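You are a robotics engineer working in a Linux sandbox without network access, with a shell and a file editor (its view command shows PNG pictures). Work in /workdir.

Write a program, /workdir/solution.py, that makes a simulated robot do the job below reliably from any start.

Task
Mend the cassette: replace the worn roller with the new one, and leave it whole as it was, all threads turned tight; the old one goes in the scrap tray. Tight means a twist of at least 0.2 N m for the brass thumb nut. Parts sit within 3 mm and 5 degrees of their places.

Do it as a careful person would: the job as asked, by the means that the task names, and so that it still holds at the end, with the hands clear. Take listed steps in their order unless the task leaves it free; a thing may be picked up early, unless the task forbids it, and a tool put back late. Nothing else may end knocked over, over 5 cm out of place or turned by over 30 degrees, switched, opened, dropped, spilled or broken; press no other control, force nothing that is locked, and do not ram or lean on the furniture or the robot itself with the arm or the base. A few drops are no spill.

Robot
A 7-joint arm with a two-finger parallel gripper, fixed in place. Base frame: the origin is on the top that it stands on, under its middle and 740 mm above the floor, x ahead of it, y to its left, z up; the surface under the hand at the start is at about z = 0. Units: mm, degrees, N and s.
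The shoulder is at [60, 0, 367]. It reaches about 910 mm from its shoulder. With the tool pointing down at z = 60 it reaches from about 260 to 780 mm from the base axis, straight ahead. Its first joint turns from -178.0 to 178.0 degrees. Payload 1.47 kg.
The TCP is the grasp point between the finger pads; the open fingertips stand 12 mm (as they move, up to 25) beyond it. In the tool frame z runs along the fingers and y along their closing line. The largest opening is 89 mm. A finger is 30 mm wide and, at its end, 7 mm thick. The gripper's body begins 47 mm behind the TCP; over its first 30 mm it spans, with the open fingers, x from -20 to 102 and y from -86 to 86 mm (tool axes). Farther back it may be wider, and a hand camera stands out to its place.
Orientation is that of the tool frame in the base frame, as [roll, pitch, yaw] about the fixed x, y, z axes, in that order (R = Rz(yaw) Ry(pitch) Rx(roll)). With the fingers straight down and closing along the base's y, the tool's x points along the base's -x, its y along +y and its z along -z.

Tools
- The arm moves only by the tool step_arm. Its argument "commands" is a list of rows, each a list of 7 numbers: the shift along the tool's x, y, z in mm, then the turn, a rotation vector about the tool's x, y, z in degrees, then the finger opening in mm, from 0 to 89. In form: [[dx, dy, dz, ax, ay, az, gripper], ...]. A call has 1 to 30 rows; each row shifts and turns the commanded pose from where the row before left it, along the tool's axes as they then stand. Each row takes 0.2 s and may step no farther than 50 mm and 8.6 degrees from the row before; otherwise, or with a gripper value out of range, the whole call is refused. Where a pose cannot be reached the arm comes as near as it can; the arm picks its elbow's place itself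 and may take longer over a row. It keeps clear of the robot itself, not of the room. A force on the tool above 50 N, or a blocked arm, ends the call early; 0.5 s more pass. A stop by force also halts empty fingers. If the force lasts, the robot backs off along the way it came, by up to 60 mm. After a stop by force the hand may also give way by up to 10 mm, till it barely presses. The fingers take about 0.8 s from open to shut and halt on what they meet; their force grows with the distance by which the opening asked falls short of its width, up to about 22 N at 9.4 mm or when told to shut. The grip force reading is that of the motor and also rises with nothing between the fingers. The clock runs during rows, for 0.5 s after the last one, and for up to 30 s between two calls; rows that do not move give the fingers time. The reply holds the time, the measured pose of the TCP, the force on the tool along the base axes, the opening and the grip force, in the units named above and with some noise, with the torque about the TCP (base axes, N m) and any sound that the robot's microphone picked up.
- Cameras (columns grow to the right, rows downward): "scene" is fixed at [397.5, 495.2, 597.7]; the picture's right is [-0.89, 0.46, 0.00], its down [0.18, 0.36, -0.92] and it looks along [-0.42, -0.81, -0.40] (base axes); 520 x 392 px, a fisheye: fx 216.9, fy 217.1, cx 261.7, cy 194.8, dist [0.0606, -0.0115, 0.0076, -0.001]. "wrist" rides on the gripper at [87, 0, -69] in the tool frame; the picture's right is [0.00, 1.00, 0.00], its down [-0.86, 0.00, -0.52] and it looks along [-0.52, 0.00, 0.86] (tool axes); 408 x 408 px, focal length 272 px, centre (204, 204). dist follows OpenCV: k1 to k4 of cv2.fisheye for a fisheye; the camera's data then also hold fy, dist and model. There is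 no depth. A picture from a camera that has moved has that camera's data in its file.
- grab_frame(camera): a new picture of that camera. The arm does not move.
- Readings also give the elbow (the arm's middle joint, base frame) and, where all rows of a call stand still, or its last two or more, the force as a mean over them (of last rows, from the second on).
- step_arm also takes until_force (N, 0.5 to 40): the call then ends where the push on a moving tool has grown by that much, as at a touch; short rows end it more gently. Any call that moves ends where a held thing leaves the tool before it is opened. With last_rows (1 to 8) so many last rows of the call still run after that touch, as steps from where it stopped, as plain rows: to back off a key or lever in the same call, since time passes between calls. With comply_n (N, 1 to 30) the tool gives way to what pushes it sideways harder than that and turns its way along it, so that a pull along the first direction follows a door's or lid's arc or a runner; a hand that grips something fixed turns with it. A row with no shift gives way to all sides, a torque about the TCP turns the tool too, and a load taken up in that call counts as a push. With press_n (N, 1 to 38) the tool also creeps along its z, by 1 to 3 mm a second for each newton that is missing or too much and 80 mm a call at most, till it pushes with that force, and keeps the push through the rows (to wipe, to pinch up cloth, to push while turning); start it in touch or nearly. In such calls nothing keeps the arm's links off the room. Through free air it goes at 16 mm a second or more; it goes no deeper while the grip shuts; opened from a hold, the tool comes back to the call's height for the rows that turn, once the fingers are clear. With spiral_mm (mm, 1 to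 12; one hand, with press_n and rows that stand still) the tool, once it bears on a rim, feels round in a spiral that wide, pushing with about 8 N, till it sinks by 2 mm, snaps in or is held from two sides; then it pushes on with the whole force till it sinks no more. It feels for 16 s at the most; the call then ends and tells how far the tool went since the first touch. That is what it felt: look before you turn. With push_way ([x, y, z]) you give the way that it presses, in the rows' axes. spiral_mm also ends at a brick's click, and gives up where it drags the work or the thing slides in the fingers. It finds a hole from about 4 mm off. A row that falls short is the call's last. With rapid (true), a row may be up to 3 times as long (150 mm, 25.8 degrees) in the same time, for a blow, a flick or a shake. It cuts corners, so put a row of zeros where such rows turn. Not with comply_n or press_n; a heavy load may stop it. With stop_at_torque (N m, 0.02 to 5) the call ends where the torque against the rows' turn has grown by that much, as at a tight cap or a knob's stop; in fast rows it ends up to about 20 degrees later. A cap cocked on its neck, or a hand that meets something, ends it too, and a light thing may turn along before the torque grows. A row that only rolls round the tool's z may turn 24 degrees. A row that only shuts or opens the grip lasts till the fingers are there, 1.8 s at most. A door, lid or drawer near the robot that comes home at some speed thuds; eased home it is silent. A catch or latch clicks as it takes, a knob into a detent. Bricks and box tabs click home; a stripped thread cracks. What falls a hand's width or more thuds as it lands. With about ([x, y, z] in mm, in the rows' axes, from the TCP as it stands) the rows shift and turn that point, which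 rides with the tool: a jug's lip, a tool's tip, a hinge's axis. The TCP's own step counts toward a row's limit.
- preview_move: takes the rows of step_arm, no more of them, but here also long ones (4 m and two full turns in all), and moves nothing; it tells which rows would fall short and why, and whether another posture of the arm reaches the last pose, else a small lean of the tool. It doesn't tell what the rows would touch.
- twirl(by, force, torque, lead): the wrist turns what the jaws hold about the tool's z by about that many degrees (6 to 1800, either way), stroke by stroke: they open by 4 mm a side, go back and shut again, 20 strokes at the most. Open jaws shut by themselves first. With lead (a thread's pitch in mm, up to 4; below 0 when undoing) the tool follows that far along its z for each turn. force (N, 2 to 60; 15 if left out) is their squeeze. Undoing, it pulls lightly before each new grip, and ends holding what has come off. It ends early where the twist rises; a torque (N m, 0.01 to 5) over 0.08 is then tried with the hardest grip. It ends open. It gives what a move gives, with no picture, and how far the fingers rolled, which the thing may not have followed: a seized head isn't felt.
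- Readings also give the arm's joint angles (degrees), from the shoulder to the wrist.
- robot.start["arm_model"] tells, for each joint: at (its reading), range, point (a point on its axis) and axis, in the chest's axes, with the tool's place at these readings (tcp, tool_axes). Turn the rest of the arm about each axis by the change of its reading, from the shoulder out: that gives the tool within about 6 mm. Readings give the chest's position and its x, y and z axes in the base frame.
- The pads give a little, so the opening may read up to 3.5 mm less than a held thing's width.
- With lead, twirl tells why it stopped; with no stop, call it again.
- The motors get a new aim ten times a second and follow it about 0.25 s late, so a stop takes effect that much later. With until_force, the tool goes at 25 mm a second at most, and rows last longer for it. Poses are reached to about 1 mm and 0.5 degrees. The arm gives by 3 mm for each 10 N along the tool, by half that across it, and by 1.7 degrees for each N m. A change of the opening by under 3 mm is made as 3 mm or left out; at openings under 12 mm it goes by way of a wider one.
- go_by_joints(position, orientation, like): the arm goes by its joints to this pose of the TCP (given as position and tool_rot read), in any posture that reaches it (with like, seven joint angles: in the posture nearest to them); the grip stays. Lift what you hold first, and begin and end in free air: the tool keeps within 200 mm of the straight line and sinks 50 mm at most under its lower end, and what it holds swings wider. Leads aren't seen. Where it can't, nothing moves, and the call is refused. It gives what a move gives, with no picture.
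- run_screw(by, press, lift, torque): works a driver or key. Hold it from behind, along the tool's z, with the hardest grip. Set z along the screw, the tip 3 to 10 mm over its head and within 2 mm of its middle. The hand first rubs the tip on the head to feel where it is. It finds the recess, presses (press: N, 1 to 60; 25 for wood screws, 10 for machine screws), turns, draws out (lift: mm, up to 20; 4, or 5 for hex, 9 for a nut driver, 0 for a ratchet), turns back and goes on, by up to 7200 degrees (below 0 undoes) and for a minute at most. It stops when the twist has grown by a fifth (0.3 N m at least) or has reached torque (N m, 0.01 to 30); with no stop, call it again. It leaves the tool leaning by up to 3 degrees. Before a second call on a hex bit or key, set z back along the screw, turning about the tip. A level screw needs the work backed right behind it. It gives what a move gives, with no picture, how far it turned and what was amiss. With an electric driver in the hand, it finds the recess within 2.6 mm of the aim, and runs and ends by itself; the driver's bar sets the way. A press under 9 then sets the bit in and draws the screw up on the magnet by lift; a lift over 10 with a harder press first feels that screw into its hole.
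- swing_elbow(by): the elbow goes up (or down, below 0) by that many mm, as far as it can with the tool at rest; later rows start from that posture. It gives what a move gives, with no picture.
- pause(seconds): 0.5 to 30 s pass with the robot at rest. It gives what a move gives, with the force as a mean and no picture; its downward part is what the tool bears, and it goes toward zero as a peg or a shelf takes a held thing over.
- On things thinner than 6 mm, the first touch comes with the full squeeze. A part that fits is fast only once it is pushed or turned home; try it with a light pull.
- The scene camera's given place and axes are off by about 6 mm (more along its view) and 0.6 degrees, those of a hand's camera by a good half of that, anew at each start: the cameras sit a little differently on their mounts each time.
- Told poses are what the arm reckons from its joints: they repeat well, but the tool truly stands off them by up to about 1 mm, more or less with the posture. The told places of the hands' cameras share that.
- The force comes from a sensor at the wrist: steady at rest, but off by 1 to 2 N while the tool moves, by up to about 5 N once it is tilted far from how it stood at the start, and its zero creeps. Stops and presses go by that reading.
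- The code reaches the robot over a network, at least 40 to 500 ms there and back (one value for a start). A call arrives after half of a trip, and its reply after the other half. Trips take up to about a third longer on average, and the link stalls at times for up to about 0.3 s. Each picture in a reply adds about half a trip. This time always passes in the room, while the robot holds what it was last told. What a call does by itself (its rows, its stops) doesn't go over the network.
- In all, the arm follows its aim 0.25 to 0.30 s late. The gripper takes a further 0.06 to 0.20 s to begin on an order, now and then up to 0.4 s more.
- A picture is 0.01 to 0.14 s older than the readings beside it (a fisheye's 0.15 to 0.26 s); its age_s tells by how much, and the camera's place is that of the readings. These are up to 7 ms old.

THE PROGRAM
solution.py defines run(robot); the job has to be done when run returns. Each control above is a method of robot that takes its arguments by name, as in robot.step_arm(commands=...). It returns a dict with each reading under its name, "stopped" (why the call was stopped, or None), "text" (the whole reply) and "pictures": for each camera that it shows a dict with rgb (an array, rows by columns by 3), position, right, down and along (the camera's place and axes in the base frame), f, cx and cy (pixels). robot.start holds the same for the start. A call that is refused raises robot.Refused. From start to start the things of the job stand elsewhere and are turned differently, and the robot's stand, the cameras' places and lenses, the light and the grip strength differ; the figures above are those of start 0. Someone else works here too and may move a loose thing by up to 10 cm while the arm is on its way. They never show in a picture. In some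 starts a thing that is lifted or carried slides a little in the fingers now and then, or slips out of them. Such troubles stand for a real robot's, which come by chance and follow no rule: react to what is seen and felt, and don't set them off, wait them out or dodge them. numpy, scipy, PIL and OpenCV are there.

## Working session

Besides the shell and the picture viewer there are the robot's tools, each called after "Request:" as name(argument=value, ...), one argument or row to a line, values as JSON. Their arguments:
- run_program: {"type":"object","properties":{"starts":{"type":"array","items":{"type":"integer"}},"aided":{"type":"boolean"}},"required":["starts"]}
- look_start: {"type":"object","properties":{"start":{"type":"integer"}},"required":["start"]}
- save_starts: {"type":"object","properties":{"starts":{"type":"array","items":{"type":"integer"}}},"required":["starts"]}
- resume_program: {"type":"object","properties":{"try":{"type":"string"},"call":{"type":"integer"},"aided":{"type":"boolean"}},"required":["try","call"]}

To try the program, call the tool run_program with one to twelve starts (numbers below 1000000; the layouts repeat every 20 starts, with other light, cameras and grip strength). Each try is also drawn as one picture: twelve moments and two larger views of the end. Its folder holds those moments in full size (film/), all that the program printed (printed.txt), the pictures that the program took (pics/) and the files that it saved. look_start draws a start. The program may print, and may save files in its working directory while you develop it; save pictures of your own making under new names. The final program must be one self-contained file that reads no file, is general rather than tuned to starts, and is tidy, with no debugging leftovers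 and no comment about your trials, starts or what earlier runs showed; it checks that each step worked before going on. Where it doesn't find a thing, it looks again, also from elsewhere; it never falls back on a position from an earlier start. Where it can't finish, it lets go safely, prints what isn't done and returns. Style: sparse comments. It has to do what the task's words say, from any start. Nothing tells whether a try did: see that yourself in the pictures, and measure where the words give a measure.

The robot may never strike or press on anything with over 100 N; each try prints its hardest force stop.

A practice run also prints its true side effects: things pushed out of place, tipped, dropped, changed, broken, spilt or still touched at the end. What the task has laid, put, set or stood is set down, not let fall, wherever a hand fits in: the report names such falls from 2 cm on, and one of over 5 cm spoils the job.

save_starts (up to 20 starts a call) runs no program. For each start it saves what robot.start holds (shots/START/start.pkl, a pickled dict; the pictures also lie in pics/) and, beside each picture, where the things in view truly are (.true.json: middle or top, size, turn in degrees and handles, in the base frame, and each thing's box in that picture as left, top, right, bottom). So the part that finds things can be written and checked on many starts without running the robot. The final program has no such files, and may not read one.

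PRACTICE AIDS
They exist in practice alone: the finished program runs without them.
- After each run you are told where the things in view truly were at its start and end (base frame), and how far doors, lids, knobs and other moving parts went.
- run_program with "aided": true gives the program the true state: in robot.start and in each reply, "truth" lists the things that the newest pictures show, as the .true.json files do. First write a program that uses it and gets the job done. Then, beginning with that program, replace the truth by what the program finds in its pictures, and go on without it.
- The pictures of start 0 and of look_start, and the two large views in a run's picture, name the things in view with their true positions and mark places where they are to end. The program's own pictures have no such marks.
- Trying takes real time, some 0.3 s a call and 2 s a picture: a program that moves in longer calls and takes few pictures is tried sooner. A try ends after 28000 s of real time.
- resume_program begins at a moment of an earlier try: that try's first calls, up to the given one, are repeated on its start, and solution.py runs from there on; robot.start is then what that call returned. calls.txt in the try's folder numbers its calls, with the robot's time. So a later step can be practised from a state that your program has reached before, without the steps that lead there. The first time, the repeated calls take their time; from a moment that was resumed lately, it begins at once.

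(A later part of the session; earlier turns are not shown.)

```bash
cd /workdir && cat src/d_job.py src/z_dev.py build.sh tl.py
```

```text
SURVEY_Z, SEARCH_Z, LOOK_Z, CLEAR_Z = 420.0, 300.0, 160.0, 95.0
WRIST_STROKE, PITCH, TIGHT = 144.0, 1.0, 0.2
HAND = np.array([(110, -25, 0), (110, 25, 0), (60, -50, 0), (60, 50, 0), (0, -88, 0), (0, 88, 0), (-30, 0, 0)])
NUDGES = [(0, 0), (1.2, 0), (-1.2, 0), (0, 1.2), (0, -1.2)]


def held_pose(x, z, pitch=0.0):
    """A part's pose in the tool frame; the pads leave it these three freedoms."""
    return pose((x, 0, z), (0, pitch, 0)) @ FLIP


def between_pads(frame):
    along = frame[:3, 0] * np.sign(frame[0, 0])
    return frame[0, 3], frame[2, 3], np.degrees(np.arctan2(-along[2], along[0]))


class Job:
    def __init__(self, robot):
        self.robot, self.arm = robot, Arm(robot)
        self.camera = self.cassette = self.ground = self.held = None
        self.parts = []

    @property
    def table(self):
        return self.cassette[2, 3]

    # Looking

    def picture(self):
        return self.robot.grab_frame(camera='wrist')['pictures']['wrist']

    def look(self):
        hidden = None
        if self.arm.load is not None:
            hidden = np.zeros_like(self.camera.fingers)
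            hidden[len(hidden) * 2 // 5:] = True
        else:
            self.arm.grip(OPEN)
        return View(self.picture(), self.camera, hidden)

    def pictures_around(self):
        pictures = []
        for angle in np.array([135, 45, -45, -135]) * (1 if self.arm.wrist_angle > 0 else -1):
            self.arm.roll_to(angle)
            pictures.append(self.picture())
        return pictures

    def look_around(self, point, z):
        self.arm.grip(OPEN)
        heading = azimuth(point) - np.clip(self.arm.wrist_angle, -100, 100)
        self.travel(within_reach(flat(point[0], point[1], z, heading) @ FLIP))
        return [View(picture, self.camera) for picture in self.pictures_around()]

    def survey(self):
        """Finds the cassette, calibrates the camera on it and maps its surroundings."""
        arm = self.arm
        arm.grip(OPEN)
        arm.go(within_reach(at_height(arm.aim, SURVEY_Z)))
        pictures = self.pictures_around()
        self.camera = Camera(pictures)
        wide = [View(picture, self.camera) for picture in pictures]
        score, cassette = find_cassette(wide)
        bearings = sorted(range(-100, 101, 50), key=lambda bearing: abs(bearing - azimuth(arm.aim[:3, 3])))
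        while score < 0.6:
            if not bearings:
                raise Failed('the cassette was not found')
            wide += self.look_around(apply(flat(*SHOULDER, bearings.pop(0)), (420, 0, 0)), SURVEY_Z)
            score, cassette = find_cassette(wide)
        wide += self.look_around(cassette[:3, 3], SURVEY_Z)
        cassette = find_cassette(wide)[1]
        close = []
        for z in (170, 200, 230):
            close += self.look_around(cassette[:3, 3], z)
            for x in (-70, 70):
                self.travel(self.best_tool(cassette @ flat(x, 0, z), (90, -90), held_pose(0, 0)))
                close.append(self.look())
            self.cassette = calibrate(close, self.camera, cassette)
            if self.cassette is not None:
                break
        else:
            raise Failed('the pins and studs of the cassette were not seen')
        self.cassette = calibrate(close, self.camera, raised(self.cassette, self.touch_nut() - self.table))
        self.ground = Ground(wide, self.cassette)
        return wide, close

    def touch_nut(self):
        """The table's height, from a touch on a nut with shut fingers."""
        top = self.best_tool(self.cassette @ flat(0, BAR_Y, NUT_TOP), (0, 180), held_pose(0, SHUT_TIP))
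        self.arm.grip(0)
        self.travel(raised(top, 40))
        if not (self.arm.feel(raised(top, 6), 3) or self.arm.feel(raised(top, -20), 1)):
            raise Failed('no nut was felt where it was seen')
        height = self.arm.pose[2, 3] - SHUT_TIP - NUT_TOP
        self.arm.go(raised(top, 40))
        return height

    def on_cassette(self, frame, margin=0.0):
        return (np.abs(apply(inverse(self.cassette), frame[:3, 3])[:2]) < np.add(CASSETTE_HALF, margin)).all()

    def spot(self, part, views, near, radius):
        others = [other.frame for other in self.parts
                  if other is not part and other.kind.half == part.kind.half and other.frame is not None]

        def allowed(frame):
            return not self.on_cassette(frame) and all(np.hypot(*(frame - other)[:2, 3]) > 12 for other in others)

        return locate(part.kind, views, near, radius, self.table, allowed)

    def search(self, part):
        """Looks for a part from higher up, first where it last was and then all round."""
        last = (self.cassette if part.frame is None else part.frame)[:3, 3]
        posts = [apply(self.cassette, (x, y, 0)) for x in (0, 250, -250) for y in (0, -200, 200)]
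        posts = [post for post in posts if 280 < np.hypot(*(post - SHOULDER)[:2]) < 680]
        for post in [last] + sorted(posts, key=lambda post: np.linalg.norm(post - last))[:1]:
            frame = self.spot(part, self.look_around(post, self.table + SEARCH_Z), post, 400)
            if frame is not None:
                return frame
        raise Failed('the %s was not found' % part.name)

    def find(self, part):
        """Ends over the part, having just seen it close by, and gives the tool's pose to grip it."""
        view = None
        for _ in range(6):
            if part.frame is None:
                part.frame = self.search(part)
            tool = self.grip_pose(part, view)
            self.travel(within_reach(at_height(tool, self.table + LOOK_Z)))
            view = self.look()
            expected, frame = part.frame, self.spot(part, [view], part.frame[:3, 3], 150)
            part.frame = self.search(part) if frame is None else frame
            if frame is None:
                view = None
            elif np.hypot(*(frame - expected)[:2, 3]) < 20:
                return self.grip_pose(part, view)
        raise Failed('the %s does not stay in its place' % part.name)

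    # Moving

    def crowding(self, tool):
        points = apply(tool, HAND)
        cost = np.maximum(40 - self.ground.at(self.ground.room, points), 0).sum()
        if tool[2, 3] < self.table + 38:
            cost += np.maximum(-self.ground.at(self.ground.from_cassette, points), 0).sum()
        return cost

    def best_tool(self, frame, turns, held, extra=lambda tool: 0.0):
        """Of the tool poses that put a held part at the frame, turned so, the most convenient."""
        def cost(tool):
            wrist = abs(self.arm.wrist_angle_at(tool))
            turning = abs(wrap(yaw_of(tool) - yaw_of(self.arm.aim)))
            crowding = 0.0 if self.ground is None else self.crowding(tool)
            return 0.03 * (wrist + turning) + 2 * max(wrist - 125, 0) + crowding + extra(tool)

        return min((within_reach(frame @ flat(0, 0, 0, turn) @ inverse(held), frame[:3, 3]) for turn in turns), key=cost)

    def grip_pose(self, part, view):
        def in_the_way(tool):
            if view is None:
                return 0.0
            feet = apply(tool, grid((-15, 0, 15), (-27, -20, 20, 27), (0,)))
            feet[:, 2] = self.table + 4
            pixels = view.project(feet)[None]
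            return 15 * (sample(view.mask['thing'], pixels).sum())

        held = held_pose(0, part.kind.hold)
        if part.kind is NUT:
            frame = flat(*part.frame[:3, 3], yaw_of(self.cassette))
            return self.best_tool(frame, range(0, 360, 15), held, in_the_way)
        return self.best_tool(part.frame, (0, 180), held)

    def clear_height(self):
        load = self.arm.load
        return self.table + CLEAR_Z + (27 if load is None else load.kind.hold + load.kind.rest)

    def travel(self, goal):
        """Rises, crosses and sinks to the goal; past big things it goes by the cassette's line."""
        arm = self.arm
        height = max(arm.aim[2, 3], goal[2, 3], 0 if self.cassette is None else self.clear_height())
        if np.hypot(*(goal - arm.aim)[:2, 3]) > 6 or abs(wrap(yaw_of(goal) - yaw_of(arm.aim))) > 5:
            if height > arm.aim[2, 3] + 3:
                arm.go(within_reach(at_height(arm.aim, height)))
            if self.ground is not None and height < SEARCH_Z - 20:
                room = self.ground.at(self.ground.room, np.linspace(arm.aim[:3, 3], goal[:3, 3], 20))
                if room.min() < min(room[0], room[-1], 130) - 10:
                    for end in (arm.aim, goal):
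                        aside = apply(inverse(self.cassette), end[:3, 3])[1]
                        if abs(aside) > 60:
                            arm.go(within_reach(at_height(pose(-aside * self.cassette[:3, 1]) @ end, height)))
            if height > goal[2, 3] + 3:
                arm.go(within_reach(at_height(goal, height)))
        arm.go(goal)

    def rise(self):
        self.arm.go(at_height(self.arm.aim, max(self.clear_height(), self.arm.aim[2, 3])))

    # Handling

    def close_on(self, part, tool):
        """Grips the part from above; False if something was in the way or the width is wrong."""
        arm, kind = self.arm, part.kind
        arm.grip(kind.opening)
        self.travel(at_height(tool, max(self.clear_height(), tool[2, 3] + 40)))
        if not (arm.feel(raised(tool, 12), 5, 5) or arm.feel(tool, 2, 5)):
            arm.grip(0)
            if abs(arm.reading['width'] - kind.width) < 2.5:
                self.held = between_pads(inverse(arm.pose) @ part.frame @ flat(0, 0, 0, self.turn_to_tool(part)))
                return True
            arm.grip(kind.opening)
        self.rise()
        return False

    def turn_to_tool(self, part):
        return yaw_of(self.arm.pose) - yaw_of(part.frame) if part.kind is NUT else 0.0

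    def pick_up(self, part):
        for _ in range(4):
            if self.close_on(part, self.find(part)):
                self.arm.load = part
                self.rise()
                return
        raise Failed('the %s could not be gripped' % part.name)

    def measure_held(self, part):
        """Updates the part's place between the pads from a picture; False if it is not clear."""
        kind, tool = part.kind, self.arm.pose
        view = View(self.picture(), self.camera, np.zeros_like(self.camera.fingers))
        outlines = kind.outlines + list(kind.marks)
        x, z, pitch = self.held

        def fit(start, leeway):
            frame, met = fit_outlines([view], outlines, tool @ held_pose(*start), leeway, (9, 6, 4, 2.5, 2))
            return between_pads(inverse(tool) @ frame), met[:2]

        def good(result):
            return result[1][0] > 0.3 and result[1][1] > 0.65

        best = fit(self.held, (3, 1, 3, 0, 3, 1))
        if not good(best):
            starts = [(x + dx, z + dz, pitch + dp) for dx in (0, -5, 5) for dz in (0, 5, 10) for dp in (0, -10, 10)]
            best = max((fit(start, (4, 1, 4, 0, 8, 1)) for start in starts), key=lambda result: result[1].sum())
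        if not good(best):
            return False
        if abs(best[0][1] - z) < 1.5 and abs(best[0][2] - pitch) < (1 if kind is BAR else 4):
            best = fit(self.held, (3, 1, 0, 0, 0, 1))
        self.held = best[0]
        return True

    def let_go(self, part):
        self.arm.load = None
        self.arm.grip(part.kind.opening)

    def set_down(self, part, frame, turns=(0, 180)):
        """Lowers the part until it rests at the frame and lets go; False if the place is not free."""
        arm = self.arm
        tool = self.best_tool(frame, turns, held_pose(*self.held))
        self.travel(at_height(tool, self.clear_height()))
        touched = arm.feel(raised(tool, 15), 5) or arm.feel(raised(tool, -8))
        rests = arm.pose @ held_pose(*self.held)
        done = touched and rests[2, 3] - frame[2, 3] < 6
        if done:
            part.frame = flat(*rests[:2, 3], frame[2, 3], yaw_of(rests))
            self.let_go(part)
        self.rise()
        return done

    def park(self, part, frame=None):
        for _ in range(3):
            if frame is None:
                frame = self.ground.reserve(part.kind, self.arm.aim[:3, 3])
            self.measure_held(part)
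            if self.set_down(part, frame):
                return
            frame = None
        raise Failed('the %s could not be put down' % part.name)

    def insert(self, part, turns):
        """Lowers the held part into its seat, feeling round if it is blocked; True once it is in."""
        arm, kind = self.arm, part.kind
        tool = self.best_tool(part.seat, turns, held_pose(*self.held))
        self.travel(at_height(tool, self.clear_height()))
        if not self.measure_held(part):
            return False
        x, z, pitch = self.held
        if kind is NUT and (abs(pitch) > 6 or z > kind.hold + 6):
            return False
        facing = flat(*part.seat[:3, 3], yaw_of(part.seat) + wrap(yaw_of(tool) - yaw_of(part.seat) + 90, 360) // 180 * 180)
        if kind is NUT:
            facing = flat(*part.seat[:3, 3], yaw_of(tool))
        tool = facing @ inverse(held_pose(*self.held))
        seated = 6.0 if kind is NUT else 0.0
        for dx, dy in NUDGES:
            trial = tool @ pose((dx, dy, 0))
            arm.go(raised(trial, seated + kind.engage + 4))
            arm.feel(raised(trial, seated - 3), 1.2, 4)
            gap = (arm.pose @ held_pose(*self.held))[2, 3] - part.seat[2, 3] - seated
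            if gap < 2.5:
                part.frame = part.seat
                return True
            arm.go(at_height(arm.aim, trial[2, 3] + seated + kind.engage + 4))
        self.rise()
        return False

    def with_retries(self, part, take, put):
        """Takes the part and puts it; a part that slips out is sought and picked up again."""
        for _ in range(6):
            try:
                take(part)
                if put(part) is not False:
                    return
                self.park(part)
            except Dropped:
                lost = self.arm.pose @ held_pose(*self.held)
                part.frame = flat(*lost[:2, 3], self.table + part.kind.rest, yaw_of(lost))
                self.arm.grip(part.kind.opening)
                self.rise()
                if self.on_cassette(lost):
                    views = self.look_around(lost[:3, 3], self.table + 190)
                    if take != self.pick_up and self.spot(part, views, lost[:3, 3], 250) is None:
                        part.frame = part.seat
                        continue
            take = self.pick_up
        raise Failed('the %s could not be brought to its place' % part.name)

    def lift_out(self, part):
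        for _ in range(3):
            if self.close_on(part, self.best_tool(part.seat, (0, 180), held_pose(0, part.kind.hold))):
                self.arm.load = part
                if not self.arm.feel(raised(self.arm.aim, part.kind.engage + 4), 3, 12):
                    return self.rise()
                self.arm.feel(at_height(self.arm.aim, part.seat[2, 3] + part.kind.hold))
                self.let_go(part)
                self.rise()
        raise Failed('the %s does not come out' % part.name)

    # Threads

    def centre_on(self, nut, height):
        tool = flat(*nut.seat[:2, 3], nut.seat[2, 3] + height + NUT.hold, yaw_of(self.arm.aim)) @ FLIP
        return self.arm.feel(tool, 2, 6)

    def unscrew(self, nut):
        arm = self.arm
        arm.grip(NUT.opening)
        self.travel(raised(self.best_tool(nut.seat, range(0, 360, 30), held_pose(0, NUT.hold)), 40))
        height = 0.0
        if self.centre_on(nut, height):
            raise Failed('something is in the way of the %s' % nut.name)
        arm.run(arm.shift_rows(0, 3))
        unloaded = arm.force[2]
        for stroke in range(16):
            rows = arm.roll_rows(WRIST_STROKE - arm.wrist_angle) + arm.grip_rows(0) + arm.roll_rows(-2 * WRIST_STROKE)
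            arm.run(rows + arm.shift_rows(-3.2) + arm.shift_rows(0, 2))
            if abs(arm.reading['width'] - NUT.width) > 3:
                raise Failed('the %s is not between the fingers' % nut.name)
            height = min(height + PITCH * 2 * WRIST_STROKE / 360, 6.4)
            if arm.force[2] - unloaded > -3.5:
                self.held, arm.load = (0.0, NUT.hold, 0.0), nut
                if not arm.feel(raised(arm.aim, 10), 1.5, 8):
                    return self.rise()
                arm.load = None
            arm.run(arm.shift_rows(arm.aim[2, 3] - nut.seat[2, 3] - NUT.hold - height) + arm.grip_rows(NUT.opening))
            self.centre_on(nut, height)
        raise Failed('the %s does not come off' % nut.name)

    def screw_on(self, nut):
        """Starts the held nut on its stud, runs it down and tightens it; False if it won't start."""
        arm = self.arm
        if not self.insert(nut, range(0, 360, 30)):
            return False
        self.let_go(nut)
        height = 6.0
        for stroke in range(16):
            self.centre_on(nut, height)
            arm.roll_to(-WRIST_STROKE)
            rows = arm.grip_rows(0) + arm.shift_rows(1.0) + arm.roll_rows(2 * WRIST_STROKE, 12)
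            stopped = arm.run(rows, stop_at_torque=0.1)
            if abs(arm.reading['width'] - NUT.width) > 3:
                raise Failed('the %s is not between the fingers' % nut.name)
            arm.grip(NUT.opening)
            height = max(height - PITCH * 2 * WRIST_STROKE / 360, 0.0)
            if stopped and self.tighten(nut, height):
                return self.rise()
        raise Failed('the %s does not get tight' % nut.name)

    def tighten(self, nut, height):
        """Turns in small steps while reading the twist. The pads creep over the nut's flats,
        so the twist comes in waves and its peak counts."""
        arm = self.arm
        self.centre_on(nut, height)
        arm.roll_to(np.clip(arm.wrist_angle, -100, 60))
        unloaded, peak = arm.reading['moment'][2], 0.0
        arm.grip(0)
        for _ in range(36):
            arm.run(arm.roll_rows(2))
            peak = max(peak, arm.reading['moment'][2] - unloaded)
            if peak > TIGHT + 0.08:
                break
        arm.grip(NUT.opening)
        return peak > TIGHT + 0.02

    # The job

    def scrap(self, roller, tray):
        for _ in range(3):
            self.travel(at_height(self.best_tool(tray.frame, range(0, 360, 90), held_pose(0, 0)), self.table + 220))
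            frame = locate(TRAY, [self.look()], tray.frame[:3, 3], 150, self.table)
            if frame is not None:
                tray.frame = frame
            self.measure_held(roller)
            if self.set_down(roller, at_height(tray.frame, self.table + TRAY_FLOOR + ROLLER_RADIUS), range(0, 360, 90)):
                return True
        return False

    def steps(self):
        wide, close = self.survey()
        cassette = self.cassette
        slot = worn_slot(close, cassette)
        if slot is None:
            raise Failed('no roller looks worn')
        nuts = [Part('thumb nut', NUT, seat=cassette @ flat(0, y, NUT_TOP)) for y in (-BAR_Y, BAR_Y)]
        bars = [Part('keeper bar', BAR, seat=cassette @ flat(0, y, BAR_TOP)) for y in (-BAR_Y, BAR_Y)]
        worn = Part('worn roller', WORN, seat=cassette @ flat(slot, 0, AXLE_Z, 90))
        for part in nuts + bars + [worn]:
            part.frame = part.seat
        new, tray = Part('new roller', ROLLER, seat=worn.seat), Part('scrap tray', TRAY)
        self.parts = nuts + bars + [worn, new, tray]
        for part in (new, tray):
            part.frame = self.spot(part, wide, cassette[:3, 3], 550)
            if part.frame is None:
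                part.frame = self.search(part)
        places = {part: self.ground.reserve(part.kind, part.seat[:3, 3]) for part in bars + nuts}
        for part in nuts + bars:
            take = self.unscrew if part.kind is NUT else self.lift_out
            self.with_retries(part, take, lambda held: self.park(held, places[held]))
        self.with_retries(worn, self.lift_out, lambda held: self.scrap(held, tray))
        self.with_retries(new, self.pick_up, self.seat)
        for bar in bars:
            self.with_retries(bar, self.pick_up, self.seat)
        for nut in nuts:
            self.with_retries(nut, self.pick_up, self.screw_on)
        self.arm.go(at_height(self.arm.aim, self.table + 200))

    def seat(self, part):
        if not self.insert(part, (0, 180)):
            return False
        self.let_go(part)
        self.rise()


def run(robot):
    job = Job(robot)
    try:
        job.steps()
    except (Failed, robot.Refused) as error:
        print('Not done:', error)
    else:
        print('Done.')


# ---- dev hooks ----
import pickle as _pickle, time as _time, traceback as _tb, sys as _sys
np.set_printoptions(precision=2, suppress=True, linewidth=250)
_LOG = []
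def _log(*a):
    with open('log.txt', 'a') as f: print(*a, file=f)
class _Spy:
    def __init__(s, robot):
        s._r = robot; s.start = robot.start; s.Refused = robot.Refused; s.calls = [('start', {}, robot.start)]; s.truth = None
    def __getattr__(s, name):
        def call(**kw):
            fr = _sys._getframe(1); names = []
            while fr and len(names) < 7:
                if fr.f_code.co_name not in ('run', 'line', '_w', '<lambda>', 'steps', 'with_retries', '<module>') and fr.f_globals is globals(): names.append(fr.f_code.co_name)
                fr = fr.f_back
            r = getattr(s._r, name)(**kw)
            keep = dict(r)
            if 'pictures' in r and r['pictures']:
                keep['pictures'] = {k: {**v, 'rgb': cv2.imencode('.png', v['rgb'])[1]} for k, v in r['pictures'].items()}
            s.calls.append((name, kw, keep))
            n = len(s.calls) - 1; where = '<'.join(names)
            if name == 'grab_frame':
                s.truth = r.get('truth')
                _log(n, 'PIC', where, [(t['name'][:6], t['centre'], t['yaw'], t['tilt']) for t in (s.truth or []) if 'centre' in t and t['name'].startswith(('brass', 'keeper', 'worn', 'roller')) and t['name'] != 'roller stand' and not (t['name'] == 'roller' and t['centre'][2] == 44)] if 'around' not in where else '')
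            elif 'position' in r:
                _log(n, 't%.0f' % r['time'], where, len(kw.get('commands', [])), r['position'], r['tool_rot'], 'F', r.get('mean force', r['wrist_force']), 'M', r['moment'][2], 'w', r['width'], r['grip_force'], 'j', [int(j) for j in r['joint angles']], (r['stopped'] or '')[:110], *[l for l in r['text'].split('\n') if 'sound' in l.lower() or 'heard' in l.lower()])
            else:
                _log(n, name, where, r['text'][:400])
            return r
        return call
def _fmt(x):
    if isinstance(x, np.ndarray) and x.shape == (4, 4): return '<%s y%.1f>' % (x[:3, 3], yaw_of(x))
    if isinstance(x, Part): return x.name
    if isinstance(x, (tuple, list)): return '(' + ','.join(_fmt(y) for y in x[:4]) + ')'
    if isinstance(x, float): return '%.2f' % x
    return type(x).__name__ if isinstance(x, (View, Kind)) or callable(x) else str(x)
def _wrap(cls, name):
    f = getattr(cls, name)
    def _w(self, *a, **k):
        t = _time.process_time()
        try: r = f(self, *a, **k)
        except Exception as e:
            _log('  ##', name, _fmt(a[:1]), 'RAISED', repr(e)); raise
        _log('  ##', name, _fmt(a[:1]), '->', _fmt(r), 'held', _fmt(getattr(self, 'held', None)), 'cpu %.1f' % (_time.process_time() - t))
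        return r
    setattr(cls, name, _w)
for _n in 'touch_nut spot search find close_on pick_up measure_held set_down insert lift_out unscrew screw_on tighten scrap survey inspect recover'.split():
    if hasattr(Job, _n): _wrap(Job, _n)
_wrap(Ground, 'reserve')
_run = run
def run(robot):
    spy = _Spy(robot)
    try:
        _run(spy)
    except Exception:
        _log(_tb.format_exc()); print(_tb.format_exc()[-600:])
    finally:
        _pickle.dump(spy.calls, open('calls.pkl', 'wb'))
#!/bin/bash
cd /workdir
cat src/a_vision.py src/b_parts.py src/c_arm.py src/d_job.py > src/clean.py
if [ "$1" = final ]; then cp src/clean.py solution.py; else cat src/clean.py src/z_dev.py > solution.py; fi
python3 -c "import ast,sys; ast.parse(open('solution.py').read())" && wc -l solution.py
import sys,pickle,time,json,glob; sys.path.insert(0,'src')
import numpy as np,cv2
np.set_printoptions(precision=2,suppress=True,linewidth=200)
def load(run,n):
    b=f'runs/{run}/pics/{n:03d}_wrist'
    d=json.load(open(b+'.json')); d['rgb']=cv2.imread(b+'.png')[...,::-1].copy(); return d
def nums(run): return [int(f.split('/')[-1].split('_')[0]) for f in sorted(glob.glob(f'runs/{run}/pics/*wrist.png'))]
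def calls(run):
    c=pickle.load(open(f'runs/{run}/calls.pkl','rb'))
    for _,_,r in c:
        for k,v in (r.get('pictures') or {}).items():
            if v['rgb'].ndim!=3: v['rgb']=cv2.imdecode(v['rgb'],1)
    return c
```

```bash
cd /workdir && ls runs | tail -20; for s in 2 12 10 15; do echo "=== $s"; grep -n '##' runs/014_start$s/log.txt | cut -c1-170 | tail -42; done
```

```text
011_start0
011_start1
011_start2
011_start3
011_start4
011_start5
011_start6
011_start7
011_start8
011_start9
013_start12
013_start19
014_start0
014_start10
014_start12
014_start15
014_start19
014_start2
014_start5
014_start6
=== 2
215:  ## pick_up (new roller) -> None held (-0.35,14.90,-0.10) cpu 0.1
218:  ## measure_held (new roller) -> False held (-0.35,14.90,-0.10) cpu 0.2
219:  ## insert (new roller) -> False held (-0.35,14.90,-0.10) cpu 0.2
220:  ## reserve (Kind) -> <[367.73 452.69  27.6 ] y45.1> held None cpu 0.0
222:  ## measure_held (new roller) -> False held (-0.35,14.90,-0.10) cpu 0.2
228:  ## set_down (new roller) -> True held (-0.35,14.90,-0.10) cpu 0.0
232:  ## spot (new roller) -> <[368.92 452.67  27.6 ] y44.3> held (-0.35,14.90,-0.10) cpu 0.0
233:  ## find (new roller) -> <[368.92 452.67  42.6 ] y44.3> held (-0.35,14.90,-0.10) cpu 0.0
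239:  ## close_on (new roller) -> True held (-0.04,14.40,-0.10) cpu 0.0
241:  ## pick_up (new roller) -> None held (-0.04,14.40,-0.10) cpu 0.1
244:  ## measure_held (new roller) -> False held (-0.04,14.40,-0.10) cpu 0.2
245:  ## insert (new roller) -> False held (-0.04,14.40,-0.10) cpu 0.2
246:  ## reserve (Kind) -> <[ 326.19 -162.56   27.6 ] y45.1> held None cpu 0.0
248:  ## measure_held (new roller) -> False held (-0.04,14.40,-0.10) cpu 0.2
255:  ## set_down (new roller) -> True held (-0.04,14.40,-0.10) cpu 0.0
259:  ## spot (new roller) -> <[ 326.46 -163.89   27.6 ] y45.4> held (-0.04,14.40,-0.10) cpu 0.0
260:  ## find (new roller) -> <[ 326.46 -163.89   42.6 ] y45.4> held (-0.04,14.40,-0.10) cpu 0.1
266:  ## close_on (new roller) -> True held (-0.16,14.10,-0.00) cpu 0.0
268:  ## pick_up (new roller) -> None held (-0.16,14.10,-0.00) cpu 0.1
272:  ## measure_held (new roller) -> False held (-0.16,14.10,-0.00) cpu 0.2
273:  ## insert (new roller) -> False held (-0.16,14.10,-0.00) cpu 0.2
274:  ## reserve (Kind) -> <[502.08 452.88  27.6 ] y45.1> held None cpu 0.0
276:  ## measure_held (new roller) -> False held (-0.16,14.10,-0.00) cpu 0.2
282:  ## set_down (new roller) -> True held (-0.16,14.10,-0.00) cpu 0.0
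286:  ## spot (new roller) -> <[503.33 452.51  27.6 ] y46.3> held (-0.16,14.10,-0.00) cpu 0.0
287:  ## find (new roller) -> <[503.33 452.51  42.6 ] y46.3> held (-0.16,14.10,-0.00) cpu 0.1
293:  ## close_on (new roller) -> True held (-1.39,15.90,-0.00) cpu 0.0
295:  ## pick_up (new roller) -> None held (-1.39,15.90,-0.00) cpu 0.1
298:  ## measure_held (new roller) -> False held (-1.39,15.90,-0.00) cpu 0.2
299:  ## insert (new roller) -> False held (-1.39,15.90,-0.00) cpu 0.2
300:  ## reserve (Kind) -> <[254.64 424.24  27.6 ] y45.1> held None cpu 0.0
302:  ## measure_held (new roller) -> False held (-1.39,15.90,-0.00) cpu 0.2
308:  ## set_down (new roller) -> True held (-1.39,15.90,-0.00) cpu 0.0
312:  ## spot (new roller) -> <[256.06 423.62  27.6 ] y46.7> held (-1.39,15.90,-0.00) cpu 0.0
313:  ## find (new roller) -> <[256.06 423.62  42.6 ] y46.7> held (-1.39,15.90,-0.00) cpu 0.0
319:  ## close_on (new roller) -> True held (-0.33,16.10,-0.10) cpu 0.0
321:  ## pick_up (new roller) -> None held (-0.33,16.10,-0.10) cpu 0.1
324:  ## measure_held (new roller) -> False held (-0.33,16.10,-0.10) cpu 0.2
325:  ## insert (new roller) -> False held (-0.33,16.10,-0.10) cpu 0.2
326:  ## reserve (Kind) -> <[441.88 519.97  27.6 ] y45.1> held None cpu 0.0
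328:  ## measure_held (new roller) -> False held (-0.33,16.10,-0.10) cpu 0.2
334:  ## set_down (new roller) -> True held (-0.33,16.10,-0.10) cpu 0.0
=== 12
216:  ## pick_up (new roller) -> None held (0.24,14.60,-0.00) cpu 0.1
219:  ## measure_held (new roller) -> False held (0.24,14.60,-0.00) cpu 0.2
220:  ## insert (new roller) -> False held (0.24,14.60,-0.00) cpu 0.2
221:  ## reserve (Kind) -> <[ 479.99 -179.93   27.6 ] y90.1> held None cpu 0.0
223:  ## measure_held (new roller) -> False held (0.24,14.60,-0.00) cpu 0.2
230:  ## set_down (new roller) -> True held (0.24,14.60,-0.00) cpu 0.0
234:  ## spot (new roller) -> <[ 480.89 -179.91   27.6 ] y89.6> held (0.24,14.60,-0.00) cpu 0.0
235:  ## find (new roller) -> <[ 480.89 -179.91   42.6 ] y-90.4> held (0.24,14.60,-0.00) cpu 0.1
241:  ## close_on (new roller) -> True held (-0.42,15.00,-0.10) cpu 0.0
243:  ## pick_up (new roller) -> None held (-0.42,15.00,-0.10) cpu 0.1
247:  ## measure_held (new roller) -> False held (-0.42,15.00,-0.10) cpu 0.2
248:  ## insert (new roller) -> False held (-0.42,15.00,-0.10) cpu 0.3
249:  ## reserve (Kind) -> <[ 84.23 414.56  27.6 ] y90.1> held None cpu 0.0
251:  ## measure_held (new roller) -> False held (-0.42,15.00,-0.10) cpu 0.2
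257:  ## set_down (new roller) -> True held (-0.42,15.00,-0.10) cpu 0.0
261:  ## spot (new roller) -> <[ 84.79 416.05  27.6 ] y90.5> held (-0.42,15.00,-0.10) cpu 0.0
262:  ## find (new roller) -> <[ 84.79 416.05  42.6 ] y90.5> held (-0.42,15.00,-0.10) cpu 0.1
268:  ## close_on (new roller) -> True held (-0.18,14.50,-0.10) cpu 0.0
270:  ## pick_up (new roller) -> None held (-0.18,14.50,-0.10) cpu 0.1
273:  ## measure_held (new roller) -> False held (-0.18,14.50,-0.10) cpu 0.2
274:  ## insert (new roller) -> False held (-0.18,14.50,-0.10) cpu 0.2
275:  ## reserve (Kind) -> <[ 360.1  -260.08   27.6 ] y90.1> held None cpu 0.0
277:  ## measure_held (new roller) -> False held (-0.18,14.50,-0.10) cpu 0.2
283:  ## set_down (new roller) -> True held (-0.18,14.50,-0.10) cpu 0.0
287:  ## spot (new roller) -> <[ 360.26 -260.28   27.6 ] y89.1> held (-0.18,14.50,-0.10) cpu 0.0
288:  ## find (new roller) -> <[ 360.26 -260.28   42.6 ] y-90.9> held (-0.18,14.50,-0.10) cpu 0.0
294:  ## close_on (new roller) -> True held (-0.48,15.10,-0.20) cpu 0.0
296:  ## pick_up (new roller) -> None held (-0.48,15.10,-0.20) cpu 0.1
299:  ## measure_held (new roller) -> False held (-0.48,15.10,-0.20) cpu 0.2
300:  ## insert (new roller) -> False held (-0.48,15.10,-0.20) cpu 0.2
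301:  ## reserve (Kind) -> <[439.08 525.02  27.6 ] y90.1> held None cpu 0.0
303:  ## measure_held (new roller) -> False held (-0.48,15.10,-0.20) cpu 0.2
310:  ## set_down (new roller) -> True held (-0.48,15.10,-0.20) cpu 0.0
314:  ## spot (new roller) -> <[438.29 525.78  27.6 ] y90.2> held (-0.48,15.10,-0.20) cpu 0.0
315:  ## find (new roller) -> <[438.29 525.78  42.6 ] y90.2> held (-0.48,15.10,-0.20) cpu 0.1
321:  ## close_on (new roller) -> True held (-0.49,15.00,0.10) cpu 0.0
323:  ## pick_up (new roller) -> None held (-0.49,15.00,0.10) cpu 0.1
327:  ## measure_held (new roller) -> False held (-0.49,15.00,0.10) cpu 0.2
328:  ## insert (new roller) -> False held (-0.49,15.00,0.10) cpu 0.2
329:  ## reserve (Kind) -> <[ 450.12 -279.97   27.6 ] y90.1> held None cpu 0.0
331:  ## measure_held (new roller) -> False held (-0.49,15.00,0.10) cpu 0.2
337:  ## set_down (new roller) -> True held (-0.49,15.00,0.10) cpu 0.0
=== 10
270:  ## measure_held (keeper bar) -> False held (0.31,18.90,0.00) cpu 0.4
276:  ## set_down (keeper bar) -> True held (0.31,18.90,0.00) cpu 0.0
280:  ## spot (keeper bar) -> <[629.59 110.82   8.6 ] y-0.1> held (0.31,18.90,0.00) cpu 0.4
281:  ## find (keeper bar) -> <[629.59 110.82  27.6 ] y-0.1> held (0.31,18.90,0.00) cpu 0.4
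287:  ## close_on (keeper bar) -> True held (0.25,19.30,-0.10) cpu 0.0
289:  ## pick_up (keeper bar) -> None held (0.25,19.30,-0.10) cpu 0.4
292:  ## measure_held (keeper bar) -> False held (0.25,19.30,-0.10) cpu 0.4
293:  ## insert (keeper bar) -> False held (0.25,19.30,-0.10) cpu 0.4
294:  ## reserve (Kind) -> <[ 11.08 451.     8.6 ] y-0.1> held None cpu 0.0
296:  ## measure_held (keeper bar) -> False held (0.25,19.30,-0.10) cpu 0.3
303:  ## set_down (keeper bar) -> True held (0.25,19.30,-0.10) cpu 0.0
307:  ## spot (keeper bar) -> <[ 10.05 451.4    8.6 ] y-0.1> held (0.25,19.30,-0.10) cpu 0.4
308:  ## find (keeper bar) -> <[ 10.05 451.4   27.6 ] y-0.1> held (0.25,19.30,-0.10) cpu 0.4
314:  ## close_on (keeper bar) -> True held (-0.12,18.60,-0.20) cpu 0.0
316:  ## pick_up (keeper bar) -> None held (-0.12,18.60,-0.20) cpu 0.5
320:  ## measure_held (keeper bar) -> False held (-0.12,18.60,-0.20) cpu 0.4
321:  ## insert (keeper bar) -> False held (-0.12,18.60,-0.20) cpu 0.4
322:  ## reserve (Kind) -> <[  6.15 501.     8.6 ] y-0.1> held None cpu 0.0
324:  ## measure_held (keeper bar) -> False held (-0.12,18.60,-0.20) cpu 0.3
331:  ## set_down (keeper bar) -> True held (-0.12,18.60,-0.20) cpu 0.0
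335:  ## spot (keeper bar) -> <[  6.51 502.54   8.6 ] y-0.1> held (-0.12,18.60,-0.20) cpu 0.4
336:  ## find (keeper bar) -> <[  6.51 502.54  27.6 ] y-0.1> held (-0.12,18.60,-0.20) cpu 0.4
344:  ## close_on (keeper bar) -> False held (-0.12,18.60,-0.20) cpu 0.0
348:  ## spot (keeper bar) -> <[  5.39 573.68   8.6 ] y-0.2> held (-0.12,18.60,-0.20) cpu 0.4
351:  ## spot (keeper bar) -> <[  5.53 573.22   8.6 ] y-0.1> held (-0.12,18.60,-0.20) cpu 0.4
352:  ## find (keeper bar) -> <[  5.53 573.22  27.6 ] y-0.1> held (-0.12,18.60,-0.20) cpu 0.9
358:  ## close_on (keeper bar) -> True held (-0.20,18.60,0.20) cpu 0.0
360:  ## pick_up (keeper bar) -> None held (-0.20,18.60,0.20) cpu 1.4
364:  ## measure_held (keeper bar) -> False held (-0.20,18.60,0.20) cpu 0.4
365:  ## insert (keeper bar) -> False held (-0.20,18.60,0.20) cpu 0.4
366:  ## reserve (Kind) -> <[ -3.78 551.02   8.6 ] y-0.1> held None cpu 0.0
368:  ## measure_held (keeper bar) -> False held (-0.20,18.60,0.20) cpu 0.4
375:  ## set_down (keeper bar) -> True held (-0.20,18.60,0.20) cpu 0.0
379:  ## spot (keeper bar) -> <[ -4.12 552.73   8.6 ] y-0.3> held (-0.20,18.60,0.20) cpu 0.4
380:  ## find (keeper bar) -> <[ -4.12 552.73  27.6 ] y-0.3> held (-0.20,18.60,0.20) cpu 0.4
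386:  ## close_on (keeper bar) -> True held (0.05,19.60,0.20) cpu 0.0
388:  ## pick_up (keeper bar) -> None held (0.05,19.60,0.20) cpu 0.4
392:  ## measure_held (keeper bar) -> False held (0.05,19.60,0.20) cpu 0.3
393:  ## insert (keeper bar) -> False held (0.05,19.60,0.20) cpu 0.4
394:  ## reserve (Kind) -> <[ -8.7  601.03   8.6 ] y-0.1> held None cpu 0.0
396:  ## measure_held (keeper bar) -> False held (0.05,19.60,0.20) cpu 0.4
403:  ## set_down (keeper bar) -> True held (0.05,19.60,0.20) cpu 0.0
=== 15
278:  ## pick_up (keeper bar) -> None held (0.41,19.00,-0.10) cpu 0.5
281:  ## measure_held (keeper bar) -> False held (0.41,19.00,-0.10) cpu 0.4
282:  ## insert (keeper bar) -> False held (0.41,19.00,-0.10) cpu 0.4
283:  ## reserve (Kind) -> <[670.84  59.6    8.4 ] y0.0> held None cpu 0.0
285:  ## measure_held (keeper bar) -> False held (0.41,19.00,-0.10) cpu 0.4
291:  ## set_down (keeper bar) -> True held (0.41,19.00,-0.10) cpu 0.0
295:  ## spot (keeper bar) -> <[670.87  60.55   8.41] y0.3> held (0.41,19.00,-0.10) cpu 0.4
296:  ## find (keeper bar) -> <[670.87  60.55  27.41] y0.3> held (0.41,19.00,-0.10) cpu 0.4
302:  ## close_on (keeper bar) -> True held (-0.13,19.49,0.00) cpu 0.0
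304:  ## pick_up (keeper bar) -> None held (-0.13,19.49,0.00) cpu 0.4
307:  ## measure_held (keeper bar) -> False held (-0.13,19.49,0.00) cpu 0.3
308:  ## insert (keeper bar) -> False held (-0.13,19.49,0.00) cpu 0.4
309:  ## reserve (Kind) -> <[175.77 459.51   8.4 ] y0.0> held None cpu 0.0
311:  ## measure_held (keeper bar) -> False held (-0.13,19.49,0.00) cpu 0.4
318:  ## set_down (keeper bar) -> True held (-0.13,19.49,0.00) cpu 0.0
322:  ## spot (keeper bar) -> <[175.66 460.26   8.41] y0.3> held (-0.13,19.49,0.00) cpu 0.4
323:  ## find (keeper bar) -> <[175.66 460.26  27.41] y0.3> held (-0.13,19.49,0.00) cpu 0.4
329:  ## close_on (keeper bar) -> True held (0.39,18.39,0.10) cpu 0.0
331:  ## pick_up (keeper bar) -> None held (0.39,18.39,0.10) cpu 0.5
335:  ## measure_held (keeper bar) -> False held (0.39,18.39,0.10) cpu 0.3
336:  ## insert (keeper bar) -> False held (0.39,18.39,0.10) cpu 0.4
337:  ## reserve (Kind) -> <[170.76 509.51   8.4 ] y0.0> held None cpu 0.0
339:  ## measure_held (keeper bar) -> True held (0.02,18.39,0.10) cpu 0.4
346:  ## set_down (keeper bar) -> True held (0.02,18.39,0.10) cpu 0.0
350:  ## spot (keeper bar) -> <[170.77 510.48   8.41] y0.2> held (0.02,18.39,0.10) cpu 0.4
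351:  ## find (keeper bar) -> <[170.77 510.48  27.41] y0.2> held (0.02,18.39,0.10) cpu 0.4
357:  ## close_on (keeper bar) -> True held (0.66,18.20,-0.00) cpu 0.0
359:  ## pick_up (keeper bar) -> None held (0.66,18.20,-0.00) cpu 0.4
363:  ## measure_held (keeper bar) -> False held (0.66,18.20,-0.00) cpu 0.3
364:  ## insert (keeper bar) -> False held (0.66,18.20,-0.00) cpu 0.4
365:  ## reserve (Kind) -> <[165.75 559.51   8.4 ] y0.0> held None cpu 0.0
367:  ## measure_held (keeper bar) -> False held (0.66,18.20,-0.00) cpu 0.3
375:  ## set_down (keeper bar) -> True held (0.66,18.20,-0.00) cpu 0.0
379:  ## spot (keeper bar) -> <[164.92 560.16   8.41] y0.3> held (0.66,18.20,-0.00) cpu 0.4
380:  ## find (keeper bar) -> <[164.92 560.16  27.41] y0.3> held (0.66,18.20,-0.00) cpu 0.4
386:  ## close_on (keeper bar) -> True held (0.45,18.69,-0.20) cpu 0.0
388:  ## pick_up (keeper bar) -> None held (0.45,18.69,-0.20) cpu 0.5
392:  ## measure_held (keeper bar) -> False held (0.45,18.69,-0.20) cpu 0.4
393:  ## insert (keeper bar) -> False held (0.45,18.69,-0.20) cpu 0.4
394:  ## reserve (Kind) -> <[ 25.78 364.49   8.4 ] y0.0> held None cpu 0.0
396:  ## measure_held (keeper bar) -> False held (0.45,18.69,-0.20) cpu 0.3
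402:  ## set_down (keeper bar) -> True held (0.45,18.69,-0.20) cpu 0.0
```

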